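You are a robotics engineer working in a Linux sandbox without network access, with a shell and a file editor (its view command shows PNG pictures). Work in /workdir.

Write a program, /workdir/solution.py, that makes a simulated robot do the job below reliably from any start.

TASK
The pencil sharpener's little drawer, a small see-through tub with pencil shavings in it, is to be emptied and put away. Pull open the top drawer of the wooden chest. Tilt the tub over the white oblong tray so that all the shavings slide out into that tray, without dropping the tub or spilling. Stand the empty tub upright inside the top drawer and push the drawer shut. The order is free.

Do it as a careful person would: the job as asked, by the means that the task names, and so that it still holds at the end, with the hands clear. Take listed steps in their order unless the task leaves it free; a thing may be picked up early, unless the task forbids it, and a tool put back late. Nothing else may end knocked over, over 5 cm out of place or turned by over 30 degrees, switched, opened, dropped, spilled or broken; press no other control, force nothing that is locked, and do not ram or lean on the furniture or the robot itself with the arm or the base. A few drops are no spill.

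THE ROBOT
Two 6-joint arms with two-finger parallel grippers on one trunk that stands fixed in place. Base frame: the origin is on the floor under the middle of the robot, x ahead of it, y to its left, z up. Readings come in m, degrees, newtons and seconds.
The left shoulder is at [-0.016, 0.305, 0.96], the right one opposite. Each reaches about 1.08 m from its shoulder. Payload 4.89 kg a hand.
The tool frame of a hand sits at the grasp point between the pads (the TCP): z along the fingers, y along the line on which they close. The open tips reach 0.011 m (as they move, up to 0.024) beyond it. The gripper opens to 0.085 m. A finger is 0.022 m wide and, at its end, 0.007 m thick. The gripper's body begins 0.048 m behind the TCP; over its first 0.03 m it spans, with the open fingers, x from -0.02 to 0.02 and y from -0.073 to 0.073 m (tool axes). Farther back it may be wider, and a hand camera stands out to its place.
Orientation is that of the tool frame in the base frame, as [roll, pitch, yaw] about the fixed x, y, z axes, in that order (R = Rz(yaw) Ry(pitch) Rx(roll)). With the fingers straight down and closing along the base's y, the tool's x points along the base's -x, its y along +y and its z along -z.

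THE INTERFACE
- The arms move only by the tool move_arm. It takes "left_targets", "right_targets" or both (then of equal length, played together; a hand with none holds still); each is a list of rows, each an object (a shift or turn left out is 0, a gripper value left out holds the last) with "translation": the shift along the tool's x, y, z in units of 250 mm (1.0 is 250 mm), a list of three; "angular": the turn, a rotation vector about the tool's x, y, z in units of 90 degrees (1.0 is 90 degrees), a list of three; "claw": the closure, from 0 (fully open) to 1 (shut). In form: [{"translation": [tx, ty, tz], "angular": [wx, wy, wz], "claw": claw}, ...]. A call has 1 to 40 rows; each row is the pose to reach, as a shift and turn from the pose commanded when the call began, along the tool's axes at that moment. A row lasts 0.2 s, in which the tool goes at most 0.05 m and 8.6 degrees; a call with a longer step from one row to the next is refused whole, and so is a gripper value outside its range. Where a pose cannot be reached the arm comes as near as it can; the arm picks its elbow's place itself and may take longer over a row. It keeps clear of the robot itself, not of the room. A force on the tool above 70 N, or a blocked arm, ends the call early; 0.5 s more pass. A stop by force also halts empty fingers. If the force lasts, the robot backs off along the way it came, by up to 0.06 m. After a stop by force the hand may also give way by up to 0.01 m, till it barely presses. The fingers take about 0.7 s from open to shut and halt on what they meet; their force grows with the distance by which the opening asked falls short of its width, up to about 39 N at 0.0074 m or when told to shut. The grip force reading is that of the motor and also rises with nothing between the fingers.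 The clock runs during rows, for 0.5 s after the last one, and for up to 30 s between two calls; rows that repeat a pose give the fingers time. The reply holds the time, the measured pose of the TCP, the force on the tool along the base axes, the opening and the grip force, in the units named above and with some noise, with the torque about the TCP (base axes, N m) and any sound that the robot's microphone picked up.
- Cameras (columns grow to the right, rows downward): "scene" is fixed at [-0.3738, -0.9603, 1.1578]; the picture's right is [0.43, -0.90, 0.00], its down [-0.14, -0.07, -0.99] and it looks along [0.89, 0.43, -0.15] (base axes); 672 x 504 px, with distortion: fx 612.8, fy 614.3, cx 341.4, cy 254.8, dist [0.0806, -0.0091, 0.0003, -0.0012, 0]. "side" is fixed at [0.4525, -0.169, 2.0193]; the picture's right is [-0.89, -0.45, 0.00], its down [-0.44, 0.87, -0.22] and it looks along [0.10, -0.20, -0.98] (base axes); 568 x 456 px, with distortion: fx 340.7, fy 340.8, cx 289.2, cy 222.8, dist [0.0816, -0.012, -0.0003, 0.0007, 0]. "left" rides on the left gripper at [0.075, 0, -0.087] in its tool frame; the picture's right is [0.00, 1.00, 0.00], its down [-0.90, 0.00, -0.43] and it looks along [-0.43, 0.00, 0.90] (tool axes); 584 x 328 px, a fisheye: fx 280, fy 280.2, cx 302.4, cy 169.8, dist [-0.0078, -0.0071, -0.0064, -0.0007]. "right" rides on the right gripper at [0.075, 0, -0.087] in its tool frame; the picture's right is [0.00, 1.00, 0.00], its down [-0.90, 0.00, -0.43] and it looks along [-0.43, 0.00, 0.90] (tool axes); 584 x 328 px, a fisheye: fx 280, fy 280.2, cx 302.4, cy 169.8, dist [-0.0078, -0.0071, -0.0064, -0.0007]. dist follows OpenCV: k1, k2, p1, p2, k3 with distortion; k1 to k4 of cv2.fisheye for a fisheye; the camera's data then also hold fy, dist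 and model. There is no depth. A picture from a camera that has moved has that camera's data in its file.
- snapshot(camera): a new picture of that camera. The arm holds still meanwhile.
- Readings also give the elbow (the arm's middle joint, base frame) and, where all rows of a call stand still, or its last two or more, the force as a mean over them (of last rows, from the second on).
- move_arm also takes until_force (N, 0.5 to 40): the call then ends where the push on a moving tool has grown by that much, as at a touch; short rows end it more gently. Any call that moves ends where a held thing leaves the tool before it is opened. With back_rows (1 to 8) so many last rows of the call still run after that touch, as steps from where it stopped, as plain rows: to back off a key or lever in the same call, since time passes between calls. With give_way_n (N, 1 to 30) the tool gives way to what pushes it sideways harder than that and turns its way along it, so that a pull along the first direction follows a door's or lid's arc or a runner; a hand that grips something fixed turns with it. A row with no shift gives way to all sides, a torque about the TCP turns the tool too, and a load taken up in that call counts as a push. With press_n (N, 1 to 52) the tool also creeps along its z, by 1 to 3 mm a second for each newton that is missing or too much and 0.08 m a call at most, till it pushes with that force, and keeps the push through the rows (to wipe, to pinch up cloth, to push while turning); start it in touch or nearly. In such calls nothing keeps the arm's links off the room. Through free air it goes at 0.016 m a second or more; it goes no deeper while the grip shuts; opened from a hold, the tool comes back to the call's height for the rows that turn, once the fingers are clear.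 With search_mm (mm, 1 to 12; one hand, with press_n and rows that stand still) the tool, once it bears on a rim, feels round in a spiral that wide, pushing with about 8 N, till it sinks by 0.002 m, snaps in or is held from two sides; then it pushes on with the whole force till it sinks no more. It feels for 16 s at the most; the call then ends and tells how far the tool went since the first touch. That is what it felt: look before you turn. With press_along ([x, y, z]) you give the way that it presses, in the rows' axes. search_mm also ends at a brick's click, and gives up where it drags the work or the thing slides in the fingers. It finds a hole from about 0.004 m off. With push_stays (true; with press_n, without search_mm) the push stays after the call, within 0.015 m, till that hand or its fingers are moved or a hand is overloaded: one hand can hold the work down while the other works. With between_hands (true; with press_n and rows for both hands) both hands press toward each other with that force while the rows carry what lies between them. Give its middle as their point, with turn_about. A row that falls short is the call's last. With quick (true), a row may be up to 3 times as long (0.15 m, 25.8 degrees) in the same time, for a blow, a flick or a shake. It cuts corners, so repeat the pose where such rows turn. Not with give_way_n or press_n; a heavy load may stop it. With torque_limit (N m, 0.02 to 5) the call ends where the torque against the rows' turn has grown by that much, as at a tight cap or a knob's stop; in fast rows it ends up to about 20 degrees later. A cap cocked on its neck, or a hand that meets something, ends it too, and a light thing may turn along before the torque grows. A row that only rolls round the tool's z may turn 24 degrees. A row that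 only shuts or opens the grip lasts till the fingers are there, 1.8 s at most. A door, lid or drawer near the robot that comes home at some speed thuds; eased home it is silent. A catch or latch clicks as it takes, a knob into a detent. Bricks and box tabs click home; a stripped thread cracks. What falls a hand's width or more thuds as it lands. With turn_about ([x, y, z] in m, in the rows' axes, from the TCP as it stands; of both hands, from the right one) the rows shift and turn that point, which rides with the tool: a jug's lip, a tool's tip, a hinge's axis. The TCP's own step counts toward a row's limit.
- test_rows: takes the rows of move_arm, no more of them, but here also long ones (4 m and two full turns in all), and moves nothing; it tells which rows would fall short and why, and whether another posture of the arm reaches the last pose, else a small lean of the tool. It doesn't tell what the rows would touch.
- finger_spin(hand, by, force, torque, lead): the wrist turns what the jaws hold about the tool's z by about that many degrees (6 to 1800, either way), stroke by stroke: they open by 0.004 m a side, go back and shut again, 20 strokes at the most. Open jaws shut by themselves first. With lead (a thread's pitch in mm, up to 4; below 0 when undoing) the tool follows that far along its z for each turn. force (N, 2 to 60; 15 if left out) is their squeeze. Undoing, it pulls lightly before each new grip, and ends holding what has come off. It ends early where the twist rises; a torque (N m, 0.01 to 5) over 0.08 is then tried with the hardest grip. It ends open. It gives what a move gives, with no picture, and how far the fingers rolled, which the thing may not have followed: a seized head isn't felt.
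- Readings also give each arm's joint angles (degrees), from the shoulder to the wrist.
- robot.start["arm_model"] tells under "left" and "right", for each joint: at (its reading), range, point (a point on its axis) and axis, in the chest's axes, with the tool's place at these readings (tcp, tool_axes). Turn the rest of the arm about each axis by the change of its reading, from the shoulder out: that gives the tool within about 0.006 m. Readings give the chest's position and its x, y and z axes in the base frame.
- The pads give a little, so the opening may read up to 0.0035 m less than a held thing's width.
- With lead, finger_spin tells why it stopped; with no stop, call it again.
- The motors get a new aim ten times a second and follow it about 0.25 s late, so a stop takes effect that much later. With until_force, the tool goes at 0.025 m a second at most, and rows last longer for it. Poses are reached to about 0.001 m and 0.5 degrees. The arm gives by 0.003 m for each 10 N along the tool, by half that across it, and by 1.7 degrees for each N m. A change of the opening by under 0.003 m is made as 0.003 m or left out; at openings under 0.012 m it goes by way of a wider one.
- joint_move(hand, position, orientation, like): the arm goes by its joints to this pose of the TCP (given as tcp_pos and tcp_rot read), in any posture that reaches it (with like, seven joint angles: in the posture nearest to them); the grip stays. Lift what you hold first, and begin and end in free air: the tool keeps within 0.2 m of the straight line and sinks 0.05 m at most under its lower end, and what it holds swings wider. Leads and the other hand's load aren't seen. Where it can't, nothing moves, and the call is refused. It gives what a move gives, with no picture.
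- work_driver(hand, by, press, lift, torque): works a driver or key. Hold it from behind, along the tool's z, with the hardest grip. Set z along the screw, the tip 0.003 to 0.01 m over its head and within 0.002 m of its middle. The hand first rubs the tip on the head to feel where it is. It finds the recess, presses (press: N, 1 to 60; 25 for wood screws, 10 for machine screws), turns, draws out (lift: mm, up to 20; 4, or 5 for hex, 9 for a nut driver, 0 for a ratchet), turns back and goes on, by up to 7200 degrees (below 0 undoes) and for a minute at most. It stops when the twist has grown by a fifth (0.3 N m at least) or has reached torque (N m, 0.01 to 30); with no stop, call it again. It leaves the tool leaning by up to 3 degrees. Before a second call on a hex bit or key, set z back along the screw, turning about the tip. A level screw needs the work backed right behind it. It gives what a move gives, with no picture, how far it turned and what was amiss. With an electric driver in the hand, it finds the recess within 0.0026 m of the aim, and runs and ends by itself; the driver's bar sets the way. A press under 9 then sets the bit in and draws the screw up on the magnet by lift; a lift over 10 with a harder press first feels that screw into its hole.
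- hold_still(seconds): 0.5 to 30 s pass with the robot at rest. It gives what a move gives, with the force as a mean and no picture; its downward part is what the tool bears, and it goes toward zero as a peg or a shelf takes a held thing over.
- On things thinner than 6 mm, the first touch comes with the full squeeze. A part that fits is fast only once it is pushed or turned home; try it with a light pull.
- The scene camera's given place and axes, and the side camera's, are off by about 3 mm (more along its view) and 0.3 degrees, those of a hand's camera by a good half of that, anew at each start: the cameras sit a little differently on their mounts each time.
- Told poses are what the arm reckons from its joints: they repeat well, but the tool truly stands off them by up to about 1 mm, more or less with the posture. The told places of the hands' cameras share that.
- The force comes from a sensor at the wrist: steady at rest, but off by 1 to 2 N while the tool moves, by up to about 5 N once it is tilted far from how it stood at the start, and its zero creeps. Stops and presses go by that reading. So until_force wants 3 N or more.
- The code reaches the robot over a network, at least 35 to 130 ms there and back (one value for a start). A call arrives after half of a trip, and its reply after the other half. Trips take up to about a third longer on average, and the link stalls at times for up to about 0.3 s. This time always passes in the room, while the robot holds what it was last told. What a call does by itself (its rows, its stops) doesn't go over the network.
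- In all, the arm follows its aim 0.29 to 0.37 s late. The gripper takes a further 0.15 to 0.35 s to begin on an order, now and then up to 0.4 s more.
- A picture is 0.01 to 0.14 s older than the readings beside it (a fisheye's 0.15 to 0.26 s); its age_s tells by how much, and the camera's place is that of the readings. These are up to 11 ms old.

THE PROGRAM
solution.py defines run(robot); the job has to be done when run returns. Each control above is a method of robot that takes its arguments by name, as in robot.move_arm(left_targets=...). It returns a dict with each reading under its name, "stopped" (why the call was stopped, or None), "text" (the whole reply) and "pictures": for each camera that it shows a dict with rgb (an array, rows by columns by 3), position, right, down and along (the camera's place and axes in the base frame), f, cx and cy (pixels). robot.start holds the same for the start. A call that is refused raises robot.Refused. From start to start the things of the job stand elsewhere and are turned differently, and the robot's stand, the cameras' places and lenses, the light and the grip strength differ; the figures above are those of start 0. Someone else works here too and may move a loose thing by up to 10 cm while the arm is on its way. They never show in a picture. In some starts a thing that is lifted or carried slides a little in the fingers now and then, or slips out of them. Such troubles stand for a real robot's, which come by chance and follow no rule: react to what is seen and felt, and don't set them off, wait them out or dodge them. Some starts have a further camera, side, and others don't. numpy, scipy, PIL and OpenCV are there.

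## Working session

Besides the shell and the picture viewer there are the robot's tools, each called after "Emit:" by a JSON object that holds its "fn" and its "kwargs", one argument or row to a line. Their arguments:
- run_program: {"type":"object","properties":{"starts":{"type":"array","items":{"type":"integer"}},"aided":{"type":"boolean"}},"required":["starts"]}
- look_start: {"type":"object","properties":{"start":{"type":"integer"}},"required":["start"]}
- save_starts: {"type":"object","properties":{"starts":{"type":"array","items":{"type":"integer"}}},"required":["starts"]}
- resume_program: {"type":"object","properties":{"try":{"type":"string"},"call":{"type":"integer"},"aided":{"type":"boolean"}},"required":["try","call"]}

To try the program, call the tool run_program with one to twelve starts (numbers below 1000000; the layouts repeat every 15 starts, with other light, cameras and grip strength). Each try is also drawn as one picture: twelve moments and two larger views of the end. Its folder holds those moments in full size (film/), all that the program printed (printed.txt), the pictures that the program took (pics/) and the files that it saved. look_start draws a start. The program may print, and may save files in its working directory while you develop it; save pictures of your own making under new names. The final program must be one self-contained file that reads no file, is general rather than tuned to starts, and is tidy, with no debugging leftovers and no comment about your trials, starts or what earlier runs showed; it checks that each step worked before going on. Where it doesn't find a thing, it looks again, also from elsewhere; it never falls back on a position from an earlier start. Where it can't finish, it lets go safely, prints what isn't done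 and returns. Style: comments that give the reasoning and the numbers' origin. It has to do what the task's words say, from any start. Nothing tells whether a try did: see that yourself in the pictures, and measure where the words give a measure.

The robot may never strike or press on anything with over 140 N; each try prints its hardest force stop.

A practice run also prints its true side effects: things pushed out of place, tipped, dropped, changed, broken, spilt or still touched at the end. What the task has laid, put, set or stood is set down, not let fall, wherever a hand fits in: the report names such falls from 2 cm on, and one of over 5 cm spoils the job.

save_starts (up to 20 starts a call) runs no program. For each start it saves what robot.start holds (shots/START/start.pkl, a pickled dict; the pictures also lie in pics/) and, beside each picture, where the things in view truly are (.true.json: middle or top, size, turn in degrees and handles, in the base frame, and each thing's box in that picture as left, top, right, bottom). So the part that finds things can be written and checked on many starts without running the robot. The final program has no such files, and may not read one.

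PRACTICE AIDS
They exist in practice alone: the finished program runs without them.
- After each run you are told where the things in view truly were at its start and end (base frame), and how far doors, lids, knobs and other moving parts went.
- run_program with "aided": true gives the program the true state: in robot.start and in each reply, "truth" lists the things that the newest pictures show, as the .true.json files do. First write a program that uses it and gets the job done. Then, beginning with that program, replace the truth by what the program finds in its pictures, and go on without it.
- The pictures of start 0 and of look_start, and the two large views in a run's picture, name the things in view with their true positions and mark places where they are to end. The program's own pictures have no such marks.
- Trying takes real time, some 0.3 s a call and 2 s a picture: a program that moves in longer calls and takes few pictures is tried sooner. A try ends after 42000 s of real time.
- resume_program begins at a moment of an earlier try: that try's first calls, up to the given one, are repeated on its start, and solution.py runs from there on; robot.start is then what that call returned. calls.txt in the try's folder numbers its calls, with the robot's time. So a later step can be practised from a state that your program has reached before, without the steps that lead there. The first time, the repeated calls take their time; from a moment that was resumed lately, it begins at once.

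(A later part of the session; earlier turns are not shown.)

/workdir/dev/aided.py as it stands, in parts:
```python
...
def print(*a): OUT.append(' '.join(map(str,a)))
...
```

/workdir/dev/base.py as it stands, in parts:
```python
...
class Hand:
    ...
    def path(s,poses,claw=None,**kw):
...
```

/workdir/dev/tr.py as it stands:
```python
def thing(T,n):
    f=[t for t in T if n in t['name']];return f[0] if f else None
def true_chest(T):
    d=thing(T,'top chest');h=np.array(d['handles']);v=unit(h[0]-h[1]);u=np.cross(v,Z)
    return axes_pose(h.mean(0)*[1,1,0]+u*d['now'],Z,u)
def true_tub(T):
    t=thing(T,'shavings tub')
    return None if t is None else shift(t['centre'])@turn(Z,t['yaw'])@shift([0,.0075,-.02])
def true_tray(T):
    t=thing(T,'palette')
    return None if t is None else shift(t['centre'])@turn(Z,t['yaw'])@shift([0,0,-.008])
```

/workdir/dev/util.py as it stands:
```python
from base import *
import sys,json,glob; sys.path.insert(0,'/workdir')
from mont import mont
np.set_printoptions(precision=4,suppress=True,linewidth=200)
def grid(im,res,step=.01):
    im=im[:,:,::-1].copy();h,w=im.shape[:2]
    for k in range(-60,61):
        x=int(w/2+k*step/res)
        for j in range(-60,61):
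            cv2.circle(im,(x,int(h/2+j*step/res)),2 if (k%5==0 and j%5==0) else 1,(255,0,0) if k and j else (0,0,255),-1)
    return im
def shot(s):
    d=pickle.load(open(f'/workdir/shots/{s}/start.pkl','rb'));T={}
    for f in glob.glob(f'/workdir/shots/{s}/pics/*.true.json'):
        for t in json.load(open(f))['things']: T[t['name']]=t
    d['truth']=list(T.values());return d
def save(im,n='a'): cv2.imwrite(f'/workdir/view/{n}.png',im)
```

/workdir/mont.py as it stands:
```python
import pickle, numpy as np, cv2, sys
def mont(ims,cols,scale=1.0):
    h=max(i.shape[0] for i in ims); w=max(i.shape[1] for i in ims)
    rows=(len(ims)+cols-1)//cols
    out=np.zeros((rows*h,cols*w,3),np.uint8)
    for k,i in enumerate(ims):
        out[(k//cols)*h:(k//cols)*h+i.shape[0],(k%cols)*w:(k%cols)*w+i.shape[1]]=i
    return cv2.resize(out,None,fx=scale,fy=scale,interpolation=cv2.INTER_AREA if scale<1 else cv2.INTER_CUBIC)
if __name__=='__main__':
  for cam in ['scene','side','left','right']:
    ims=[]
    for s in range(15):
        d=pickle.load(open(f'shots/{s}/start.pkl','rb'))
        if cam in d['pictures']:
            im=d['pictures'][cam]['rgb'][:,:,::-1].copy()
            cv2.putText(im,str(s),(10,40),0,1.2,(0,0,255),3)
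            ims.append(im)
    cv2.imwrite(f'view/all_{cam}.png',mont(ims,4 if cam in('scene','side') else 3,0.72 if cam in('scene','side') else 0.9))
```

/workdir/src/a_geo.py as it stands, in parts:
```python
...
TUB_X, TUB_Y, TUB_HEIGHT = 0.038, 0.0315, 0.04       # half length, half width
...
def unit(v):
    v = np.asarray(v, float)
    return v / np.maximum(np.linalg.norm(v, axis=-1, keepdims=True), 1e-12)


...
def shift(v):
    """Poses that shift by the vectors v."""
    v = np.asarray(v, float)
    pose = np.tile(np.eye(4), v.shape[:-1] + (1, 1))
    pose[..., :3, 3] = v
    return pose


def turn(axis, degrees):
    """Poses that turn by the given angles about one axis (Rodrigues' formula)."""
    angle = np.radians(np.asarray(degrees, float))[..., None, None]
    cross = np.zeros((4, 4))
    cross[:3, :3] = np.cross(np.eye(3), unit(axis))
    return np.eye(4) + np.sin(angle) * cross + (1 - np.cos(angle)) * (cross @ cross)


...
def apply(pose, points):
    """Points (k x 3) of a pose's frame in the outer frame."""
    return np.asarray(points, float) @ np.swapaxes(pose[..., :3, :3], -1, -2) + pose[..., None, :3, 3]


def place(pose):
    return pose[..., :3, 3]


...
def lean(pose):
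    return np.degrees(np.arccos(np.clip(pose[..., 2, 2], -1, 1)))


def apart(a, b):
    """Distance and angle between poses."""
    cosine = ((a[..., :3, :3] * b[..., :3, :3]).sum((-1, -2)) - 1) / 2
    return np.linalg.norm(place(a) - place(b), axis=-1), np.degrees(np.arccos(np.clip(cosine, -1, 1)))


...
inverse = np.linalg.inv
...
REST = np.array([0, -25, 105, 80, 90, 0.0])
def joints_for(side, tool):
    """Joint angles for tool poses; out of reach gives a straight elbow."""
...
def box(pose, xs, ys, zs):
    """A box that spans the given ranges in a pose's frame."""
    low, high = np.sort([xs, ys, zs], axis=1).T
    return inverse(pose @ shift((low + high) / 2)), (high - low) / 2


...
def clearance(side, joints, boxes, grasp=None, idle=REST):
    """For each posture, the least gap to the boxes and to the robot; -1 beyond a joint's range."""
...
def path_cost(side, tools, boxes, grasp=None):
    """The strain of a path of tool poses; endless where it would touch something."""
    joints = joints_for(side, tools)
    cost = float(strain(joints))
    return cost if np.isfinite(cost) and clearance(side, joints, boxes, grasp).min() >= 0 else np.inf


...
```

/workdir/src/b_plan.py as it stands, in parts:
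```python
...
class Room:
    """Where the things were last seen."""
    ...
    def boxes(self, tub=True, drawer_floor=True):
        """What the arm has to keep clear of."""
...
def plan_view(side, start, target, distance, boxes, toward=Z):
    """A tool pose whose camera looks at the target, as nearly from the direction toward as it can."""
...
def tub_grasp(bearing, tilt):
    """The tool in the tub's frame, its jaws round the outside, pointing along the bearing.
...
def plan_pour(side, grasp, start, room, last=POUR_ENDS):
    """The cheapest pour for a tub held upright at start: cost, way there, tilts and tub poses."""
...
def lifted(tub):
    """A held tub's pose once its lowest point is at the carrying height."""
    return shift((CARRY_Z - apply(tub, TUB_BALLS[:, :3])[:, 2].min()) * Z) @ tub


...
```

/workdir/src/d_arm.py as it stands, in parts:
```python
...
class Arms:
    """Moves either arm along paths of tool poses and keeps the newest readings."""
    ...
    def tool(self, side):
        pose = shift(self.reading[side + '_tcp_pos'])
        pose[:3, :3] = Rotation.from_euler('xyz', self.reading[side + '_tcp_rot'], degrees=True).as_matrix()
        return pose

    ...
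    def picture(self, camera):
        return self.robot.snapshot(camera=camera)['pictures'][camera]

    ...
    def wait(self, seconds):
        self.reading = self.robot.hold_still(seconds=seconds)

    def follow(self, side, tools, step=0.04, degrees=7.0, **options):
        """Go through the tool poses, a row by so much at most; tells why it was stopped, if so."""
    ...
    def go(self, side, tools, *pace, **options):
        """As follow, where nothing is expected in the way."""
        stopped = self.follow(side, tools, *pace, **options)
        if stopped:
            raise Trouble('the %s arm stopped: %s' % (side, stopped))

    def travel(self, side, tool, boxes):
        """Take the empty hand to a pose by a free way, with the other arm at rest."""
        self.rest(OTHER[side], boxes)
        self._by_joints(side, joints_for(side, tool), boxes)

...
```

View /workdir/view/a.png

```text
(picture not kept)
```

View /workdir/view/b.png

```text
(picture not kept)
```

```bash
cd /workdir
cat > dev/ex5.py <<'E'
def run(robot):
    A=Arms(robot);A.wait(.5);side='right'
    g=tub_grasp(270,54);tub=A.tool(side)@inverse(g)
    C=apply(tub,[(a*TUB_X,b*TUB_Y,.04) for a in(-1,1) for b in(-1,1)]);lip=C[np.argmin(C[:,2])]
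    ax=unit(np.cross(Z,tub[:3,2]))
    print(lean(tub))
    P=[shift(lip+Z*.0022*d)@turn(Z,-.9*d)@turn(ax,d)@shift(-lip)@tub@g for d in np.linspace(0,24,9)]
    print(joints_for(side,np.array(P)).round())
    print(A.follow(side,P,.01,2.5));A.wait(1.5);A.picture(side)
E
cat src/a_geo.py src/b_plan.py src/d_arm.py dev/tr.py dev/ex5.py > solution.py
```

```text
(no output)
```

Emit:
{"fn": "resume_program", "kwargs": {
  "try": "005_start12",
  "call": 42
}}

```text
start 12: the program ran to its end; ended at 87 s after 4 calls; force stops 0; side effects: shavings tub tipped; shavings tub is still touched; something was spilt; picture: runs/010_start12/film.png
truly, at the start (base frame, m): top chest drawer middle [0.823, 0.1, 0.734], slid to 0.0 (shut 0.0, open 0.343); shavings tub middle [0.79, -0.069, 0.86], turned 61.0 degrees; palette tray middle [0.972, -0.147, 0.848], turned 104.0 degrees
truly, at the end (base frame, m): top chest drawer middle [0.526, 0.1, 0.734], slid to 0.2972 (shut 0.0, open 0.343); shavings tub middle [0.98, -0.185, 0.987], turned -55.0 degrees; palette tray middle [0.972, -0.147, 0.848], turned 104.0 degrees; top chest drawer inside top [0.584, 0.1, 0.717], turned -90.0 degrees; sponge middle [0.83, -0.51, 0.766]
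truly, parts that move: top chest drawer slides from 0 (shut) to 343 (open) mm: 0 at the start, 0 to 297.2 on the way, 297.2 at the end; second chest drawer slides from 0 (shut) to 343 (open) mm: 0 at the start, 0 to 0 on the way, 0 at the end
119.9555293987648
[[ -5.  70.  51. 187.  30. -59.]
 [ -5.  71.  50. 194.  32. -52.]
 [ -5.  72.  50. 200.  34. -45.]
 [ -5.  72.  51. 205.  36. -39.]
 [ -4.  72.  51. 210.  39. -34.]
 [ -4.  72.  52. 215.  42. -29.]
 [ -4.  72.  52. 219.  45. -25.]
 [ -3.  72.  53. 223.  49. -22.]
 [ -2.  73.  54. 226.  52. -19.]]
stopped in row 16 (right hand): the arm was blocked (forearm on something outside); the commanded pose is now the measured one
```

```bash
cd /workdir && ls runs/010_start12/pics; python3 -c "
import cv2,glob
f=sorted(glob.glob('runs/010_start12/pics/*right.png'))[-1]
cv2.imwrite('view/a.png',cv2.resize(cv2.imread(f),None,fx=2.2,fy=2.2,interpolation=cv2.INTER_CUBIC))"
```

```text
053_right.json
053_right.png
058_right.json
058_right.png
```

View /workdir/view/a.png

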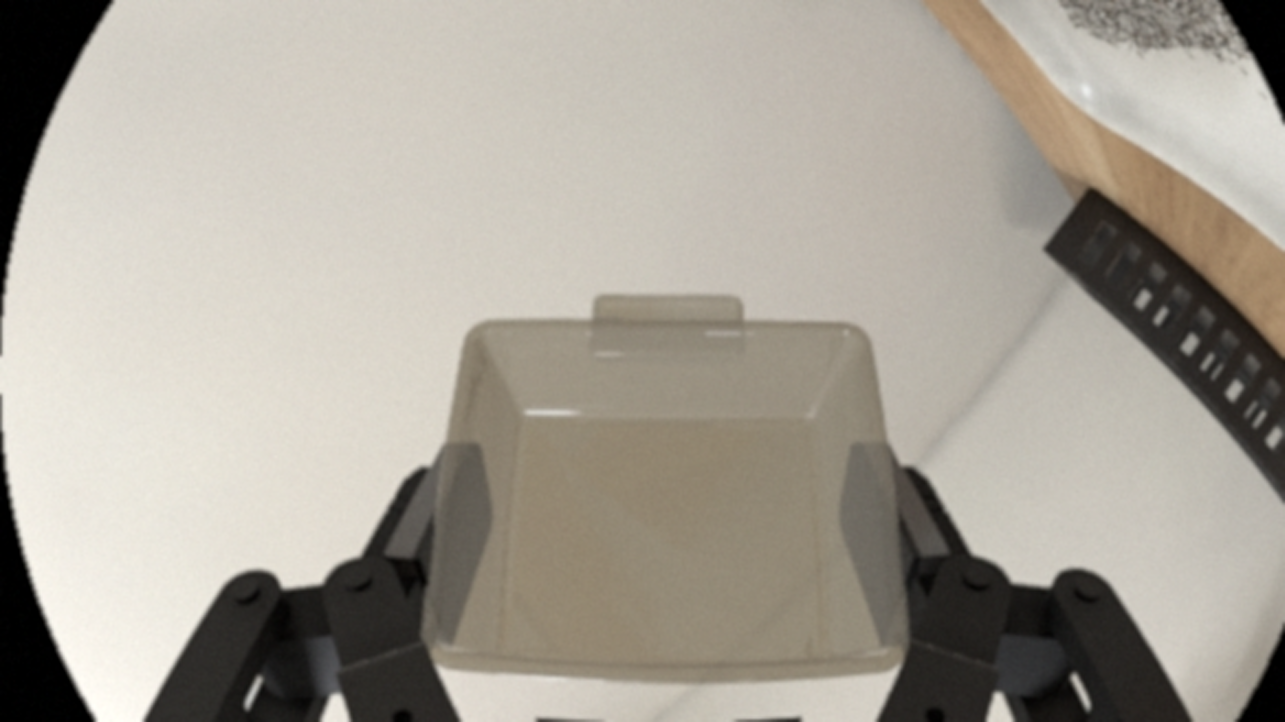

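```bash
cd /workdir && cat > dev/ex5.py <<'E'
def setup():
    room=Room(shift([.65,.1,0]));room.opening=.3
    room.tray=shift([.972,-.147,.84])@turn(Z,104);room.tub=shift([.79,-.069,.86])@turn(Z,61)@shift([0,.0075,-.02])
    room.clutter=[box(shift([.89,.319,.872]),(-.173,.173),(-.128,.128),(-.033,.033))]
    g=tub_grasp(270,54)
    return room,g,plan_pour('right',g,lifted(room.tub),room)[3]
def run(robot):
    A=Arms(robot);A.wait(.5);side='right'
    room,g,tubs=setup()
    print(apart(A.tool(side),tubs[21]@g))
    S=shift(-room.tray[:3,0]*.035)
    c=path_cost(side,S@tubs[21:]@g,room.boxes(tub=False),g);print(c,clearance(side,joints_for(side,S@tubs[21:]@g),room.boxes(tub=False),g))
    if not np.isfinite(c): return
    A.go(side,S@tubs[21]@g,.01,2.5)
    A.go(side,S@tubs[22:25]@g,.01,2.5);A.picture(side)
    A.go(side,S@tubs[25:]@g,.01,2.5);A.wait(1);A.picture(side)
if __name__=='__main__':
    room,g,tubs=setup();side='right'
    for d in(-.035,0,.035):
        S=shift(room.tray[:3,0]*d);print(clearance(side,joints_for(side,S@tubs[21:]@g),room.boxes(tub=False),g))
    print(place(tubs[-1]@g))
E
cat src/a_geo.py src/b_plan.py src/d_arm.py dev/tr.py dev/ex5.py > solution.py; python3 solution.py
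```

```text
[0.02958292 0.02860069 0.03071002 0.03552874 0.03014513 0.01899469]
[0.02958292 0.02658297 0.01395481 0.00926229 0.00689093 0.00670044]
[ 0.02958292  0.01731743 -0.00037795 -0.01010426 -0.01770583 -0.02248465]
[ 0.97518198 -0.16570934  0.96348705]
```

Emit:
{"fn": "resume_program", "kwargs": {
  "try": "005_start12",
  "call": 40
}}

```text
start 12: the program ran to its end; ended at 87 s after 7 calls; force stops 0; side effects: shavings tub tipped; shavings tub is still touched; picture: runs/011_start12/film.png
truly, at the start (base frame, m): top chest drawer middle [0.823, 0.1, 0.734], slid to 0.0 (shut 0.0, open 0.343); shavings tub middle [0.79, -0.069, 0.86], turned 61.0 degrees; palette tray middle [0.972, -0.147, 0.848], turned 104.0 degrees
truly, at the end (base frame, m): top chest drawer middle [0.526, 0.1, 0.734], slid to 0.2972 (shut 0.0, open 0.343); shavings tub middle [0.991, -0.193, 0.96], turned -32.0 degrees; palette tray middle [0.972, -0.147, 0.848], turned 104.0 degrees; top chest drawer inside top [0.584, 0.1, 0.717], turned -90.0 degrees; sponge middle [0.83, -0.51, 0.766]
truly, parts that move: top chest drawer slides from 0 (shut) to 343 (open) mm: 0 at the start, 0 to 297.2 on the way, 297.2 at the end; second chest drawer slides from 0 (shut) to 343 (open) mm: 0 at the start, 0 to 0 on the way, 0 at the end
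(np.float64(0.0006322454079757251), np.float64(0.11163039544208408))
0.12304639540599105 [0.02958292 0.02860069 0.03071002 0.03552874 0.03014513 0.01899469]
```

```bash
cd /workdir && sed -i 's/S=shift(-room.tray\[:3,0\]\*.035)/S=shift(-room.tray[:3,0]*.002)/' solution.py && grep -n "S=shift" solution.py
```

```text
662:    S=shift(-room.tray[:3,0]*.002)
671:        S=shift(room.tray[:3,0]*d);print(clearance(side,joints_for(side,S@tubs[21:]@g),room.boxes(tub=False),g))
```

Emit:
{"fn": "resume_program", "kwargs": {
  "try": "005_start12",
  "call": 40
}}

```text
start 12: the program ran to its end; ended at 87 s after 7 calls; force stops 0; side effects: shavings tub tipped; shavings tub is still touched; picture: runs/012_start12/film.png
truly, at the start (base frame, m): top chest drawer middle [0.823, 0.1, 0.734], slid to 0.0 (shut 0.0, open 0.343); shavings tub middle [0.79, -0.069, 0.86], turned 61.0 degrees; palette tray middle [0.972, -0.147, 0.848], turned 104.0 degrees
truly, at the end (base frame, m): top chest drawer middle [0.526, 0.1, 0.734], slid to 0.2972 (shut 0.0, open 0.343); shavings tub middle [0.983, -0.162, 0.96], turned -32.0 degrees; palette tray middle [0.972, -0.147, 0.848], turned 104.0 degrees; top chest drawer inside top [0.584, 0.1, 0.717], turned -90.0 degrees; sponge middle [0.83, -0.51, 0.766]
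truly, parts that move: top chest drawer slides from 0 (shut) to 343 (open) mm: 0 at the start, 0 to 297.2 on the way, 297.2 at the end; second chest drawer slides from 0 (shut) to 343 (open) mm: 0 at the start, 0 to 0 on the way, 0 at the end
(np.float64(0.0006322454079757251), np.float64(0.11163039544208408))
0.05628471994074438 [0.02958292 0.02742345 0.01509218 0.0106439  0.00849413 0.00847927]
```

```bash
cd /workdir && tail -3 runs/005_start12/calls.txt; cat > dev/ex6.py <<'E'
def run(robot):
    import pickle
    A=Arms(robot);A.wait(.5);side='right'
    room=Room(shift([.65,.1,0]))
    room.tray=shift([.972,-.147,.84])@turn(Z,104);room.tub=shift([.79,-.069,.86])@turn(Z,61)@shift([0,.0075,-.02])
    room.clutter=[box(shift([.89,.319,.872]),(-.173,.173),(-.128,.128),(-.033,.033))]
    P=[]
    for t,d in[((.972,-.147,.84),.17),((.99,-.26,.84),.19),((.96,-.02,.84),.19),((.87,-.18,.84),.2),((1.04,-.13,.84),.19)]:
        c,tool=plan_view(side,REST,np.array(t),d,room.boxes())
        if tool is None: continue
        A.travel(side,tool,room.boxes());A.wait(.5);P.append(dict(A.picture(side)))
    pickle.dump(P,open('p.pkl','wb'))
E
cat src/a_geo.py src/b_plan.py src/d_arm.py dev/tr.py dev/ex6.py > solution.py
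```

```text
75 137.0 s snapshot
76 141.2 s move_arm
77 141.3 s snapshot
```

Emit:
{"fn": "resume_program", "kwargs": {
  "try": "005_start12",
  "call": 1
}}

```text
start 12: the program ran to its end; ended at 26 s after 16 calls; force stops 0; side effects: none; picture: runs/013_start12/film.png
truly, at the start (base frame, m): top chest drawer middle [0.823, 0.1, 0.734], slid to 0.0 (shut 0.0, open 0.343); shavings tub middle [0.79, -0.069, 0.86], turned 61.0 degrees; palette tray middle [0.972, -0.147, 0.848], turned 104.0 degrees
truly, at the end (base frame, m): top chest drawer middle [0.823, 0.1, 0.734], slid to 0.0 (shut 0.0, open 0.343); shavings tub middle [0.79, -0.069, 0.86], turned 61.0 degrees; palette tray middle [0.972, -0.147, 0.848], turned 104.0 degrees; sponge middle [0.83, -0.51, 0.766]; electric pencil sharpener plug middle [1.12, -0.58, 0.9], turned -90.0 degrees; second chest drawer middle [0.822, 0.1, 0.596], slid to 0.0 (shut 0.0, open 0.343)
truly, parts that move: top chest drawer slides from 0 (shut) to 343 (open) mm: 0 at the start, 0 to 0 on the way, 0 at the end; second chest drawer slides from 0 (shut) to 343 (open) mm: 0 at the start, 0 to 0 on the way, 0 at the end
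```

Emit:
{"fn": "resume_program", "kwargs": {
  "try": "005_start12",
  "call": 76
}}

```text
start 12: the program ran to its end; ended at 165 s after 16 calls; force stops 0; side effects: something was spilt; picture: runs/014_start12/film.png
truly, at the start (base frame, m): top chest drawer middle [0.823, 0.1, 0.734], slid to 0.0 (shut 0.0, open 0.343); shavings tub middle [0.79, -0.069, 0.86], turned 61.0 degrees; palette tray middle [0.972, -0.147, 0.848], turned 104.0 degrees
truly, at the end (base frame, m): top chest drawer middle [0.823, 0.1, 0.734], slid to 0.0 (shut 0.0, open 0.343); shavings tub middle [0.887, 0.005, 0.737], turned 44.0 degrees; palette tray middle [0.972, -0.147, 0.848], turned 104.0 degrees; masking tape middle [0.841, -0.12, 0.729], turned -90.0 degrees; eraser middle [0.781, 0.14, 0.723], turned -80.0 degrees; sponge middle [0.83, -0.51, 0.766]; electric pencil sharpener plug middle [1.12, -0.58, 0.9], turned -90.0 degrees; second chest drawer middle [0.822, 0.1, 0.596], slid to 0.0 (shut 0.0, open 0.343)
truly, parts that move: top chest drawer slides from 0 (shut) to 343 (open) mm: 0 at the start, 0 to 297.2 on the way, 0 at the end; second chest drawer slides from 0 (shut) to 343 (open) mm: 0 at the start, 0 to 0 on the way, 0 at the end; third chest drawer slides from 0 (shut) to 343 (open) mm: -0 at the start, -0 to -0 on the way, -0 at the end
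```

```bash
cd /workdir && cat > dev/t.py <<'E'
import sys;sys.path.insert(0,'/workdir/dev')
from util import *
A=pickle.load(open('/workdir/runs/013_start12/p.pkl','rb'));B=pickle.load(open('/workdir/runs/014_start12/p.pkl','rb'))
ims=[]
for a,b in zip(A,B):
    a=a['rgb'][:,:,::-1].astype(np.float32);b=b['rgb'][:,:,::-1].astype(np.float32)
    d=np.log(cv2.GaussianBlur(b,(0,0),.7)+10)-np.log(cv2.GaussianBlur(a,(0,0),.7)+10);d-=cv2.GaussianBlur(d,(0,0),8)
    ims+=[b.astype(np.uint8),np.clip(128+d*900,0,255).astype(np.uint8)]
save(mont(ims,2,1.0))
E
python3 dev/t.py
```

```text
(no output)
```

View /workdir/view/a.png

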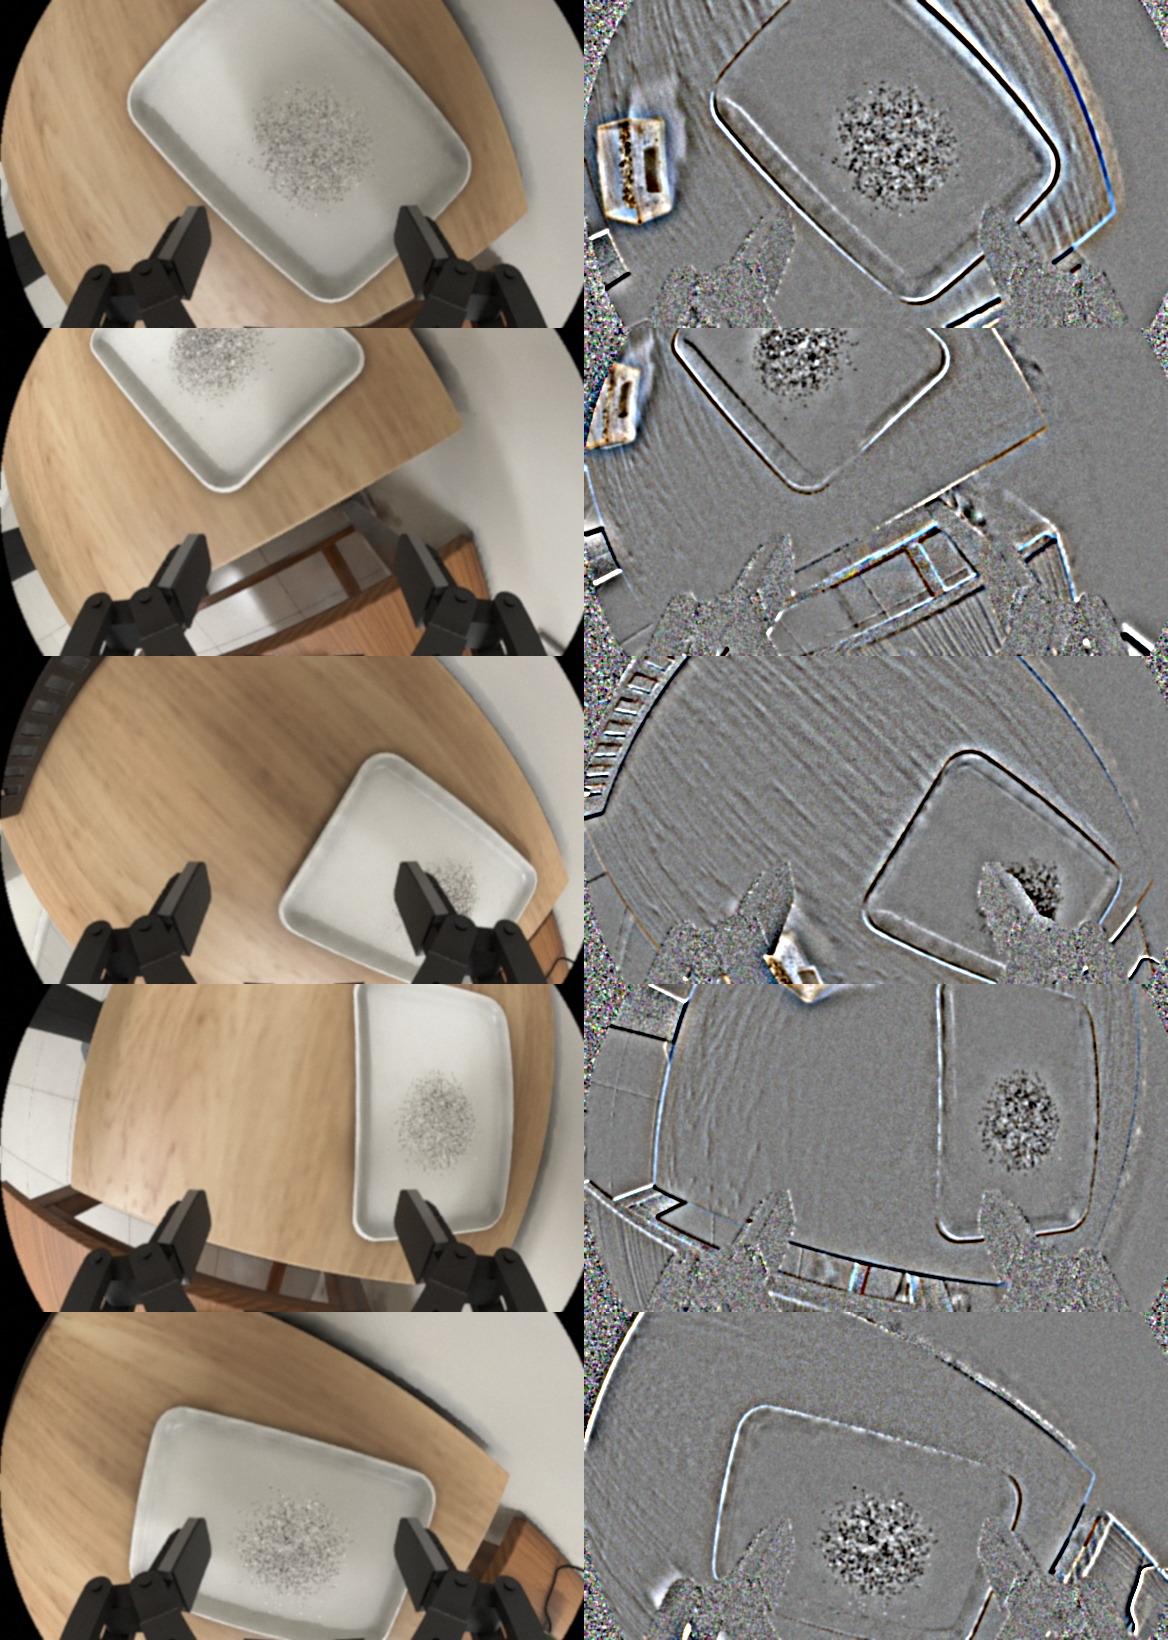

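```bash
cd /workdir && python3 -c "
import cv2,glob,sys
from mont import mont
ims=[]
for r in('011','012'):
  for f in sorted(glob.glob('runs/%s_start12/pics/*right.png'%r))[-2:]:
    ims.append(cv2.resize(cv2.imread(f)[:,180:],None,fx=1.8,fy=1.8,interpolation=cv2.INTER_CUBIC))
cv2.imwrite('view/a.png',mont(ims,2,1))"
```

```text
(no output)
```

View /workdir/view/a.png

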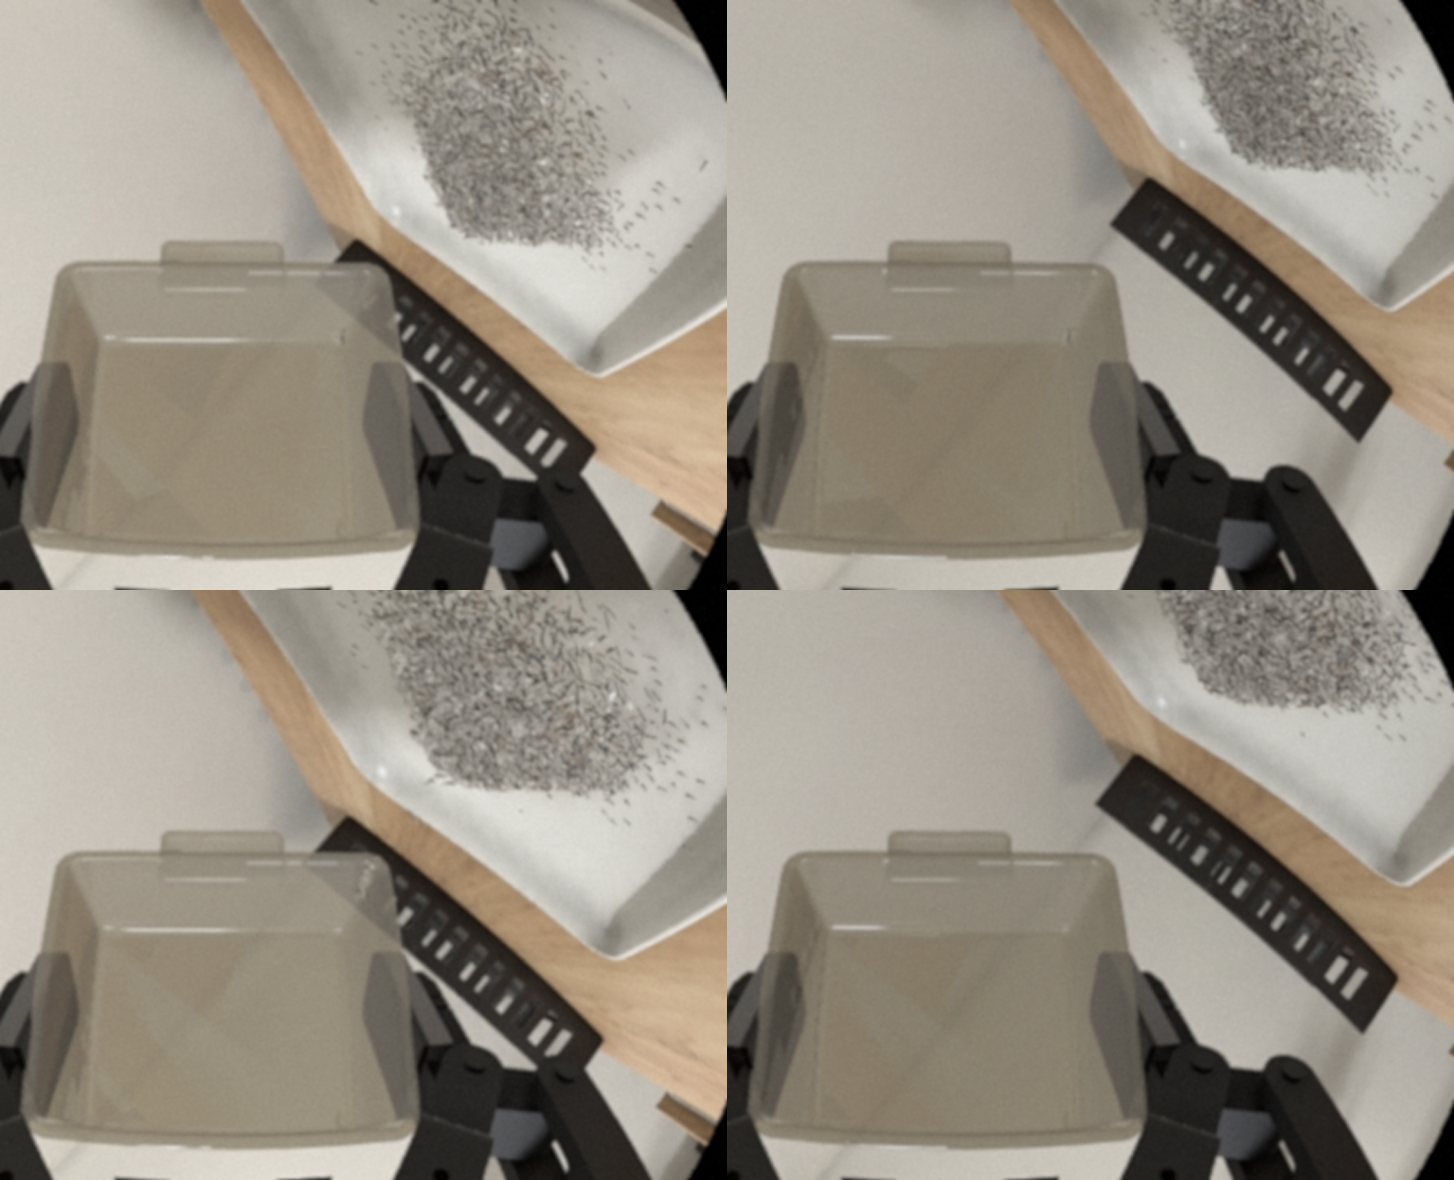

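```bash
cd /workdir && cat > dev/ex5.py <<'E'
def setup():
    room=Room(shift([.65,.1,0]));room.opening=.3
    room.tray=shift([.972,-.147,.84])@turn(Z,104);room.tub=shift([.79,-.069,.86])@turn(Z,61)@shift([0,.0075,-.02])
    room.clutter=[box(shift([.89,.319,.872]),(-.173,.173),(-.128,.128),(-.033,.033))]
    g=tub_grasp(270,54)
    return room,g,plan_pour('right',g,lifted(room.tub),room)[3]
def run(robot):
    A=Arms(robot);A.wait(.5);side='right'
    room,g,tubs=setup();t=np.linspace(0,130,27)
    ex=room.tray[:3,0]
    if MODE==1: off=-ex*.02+np.interp(t,[60,80,105,120],[0,-.008,-.008,-.016])[:,None]*Z;pace=1.2
    if MODE==2: off=np.interp(t,[30,60],[0,.07])[:,None]*Z;pace=2.5
    if MODE==3: off=np.interp(t,[75,115],[.04,-.02])[:,None]*ex;pace=2.5
    if MODE==4: off=0*t[:,None]*ex;pace=2.5
    if MODE==5: off=0*t[:,None]*ex;pace=7
    P=shift(off)@tubs@g
    c=path_cost(side,P,room.boxes(tub=False),g);print(c)
    if not np.isfinite(c): return
    A.go(side,P[:13],.02,5)
    A.go(side,P[13:],.01 if pace<4 else .03,pace);A.wait(1);A.picture(side)
E
mk(){ (cat src/a_geo.py src/b_plan.py src/d_arm.py dev/tr.py dev/ex5.py; echo "MODE=$1") > solution.py; }; mk 1
```

```text
(no output)
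```

Emit:
{"fn": "resume_program", "kwargs": {
  "try": "005_start12",
  "call": 36
}}

```text
start 12: the program ran to its end; ended at 91 s after 6 calls; force stops 0; side effects: shavings tub tipped; shavings tub is still touched; something was spilt; picture: runs/015_start12/film.png
truly, at the start (base frame, m): top chest drawer middle [0.823, 0.1, 0.734], slid to 0.0 (shut 0.0, open 0.343); shavings tub middle [0.79, -0.069, 0.86], turned 61.0 degrees; palette tray middle [0.972, -0.147, 0.848], turned 104.0 degrees
truly, at the end (base frame, m): top chest drawer middle [0.526, 0.1, 0.734], slid to 0.2972 (shut 0.0, open 0.343); shavings tub middle [0.987, -0.178, 0.944], turned -32.0 degrees; palette tray middle [0.972, -0.147, 0.848], turned 104.0 degrees; top chest drawer inside top [0.584, 0.1, 0.717], turned -90.0 degrees; sponge middle [0.83, -0.51, 0.766]; electric pencil sharpener plug middle [1.12, -0.58, 0.9], turned -90.0 degrees
truly, parts that move: top chest drawer slides from 0 (shut) to 343 (open) mm: 0 at the start, 0 to 297.2 on the way, 297.2 at the end; second chest drawer slides from 0 (shut) to 343 (open) mm: 0 at the start, 0 to 0 on the way, 0 at the end; third chest drawer slides from 0 (shut) to 343 (open) mm: -0 at the start, -0 to -0 on the way, -0 at the end
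0.08971566679654909
```

```bash
cd /workdir && sed -i 's/^MODE=1/MODE=2/' solution.py
```

```text
(no output)
```

Emit:
{"fn": "resume_program", "kwargs": {
  "try": "005_start12",
  "call": 36
}}

```text
start 12: the program ran to its end; ended at 82 s after 5 calls; force stops 0; side effects: shavings tub tipped; shavings tub is still touched; picture: runs/016_start12/film.png
truly, at the start (base frame, m): top chest drawer middle [0.823, 0.1, 0.734], slid to 0.0 (shut 0.0, open 0.343); shavings tub middle [0.79, -0.069, 0.86], turned 61.0 degrees; palette tray middle [0.972, -0.147, 0.848], turned 104.0 degrees
truly, at the end (base frame, m): top chest drawer middle [0.526, 0.1, 0.734], slid to 0.2972 (shut 0.0, open 0.343); shavings tub middle [0.982, -0.159, 1.029], turned -32.0 degrees; palette tray middle [0.972, -0.147, 0.848], turned 104.0 degrees; top chest drawer inside top [0.584, 0.1, 0.717], turned -90.0 degrees
truly, parts that move: top chest drawer slides from 0 (shut) to 343 (open) mm: 0 at the start, 0 to 297.2 on the way, 297.2 at the end; second chest drawer slides from 0 (shut) to 343 (open) mm: 0 at the start, 0 to 0 on the way, 0 at the end
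0.05302593053599279
```

```bash
cd /workdir && sed -i 's/^    if MODE==3:.*/    if MODE==3: off=np.interp(t,[75,112],[.04,-.025])[:,None]*ex+np.interp(t,[60,80,105,120],[0,-.008,-.008,-.016])[:,None]*Z;pace=1.2/; s/^MODE=2/MODE=3/' solution.py
```

```text
(no output)
```

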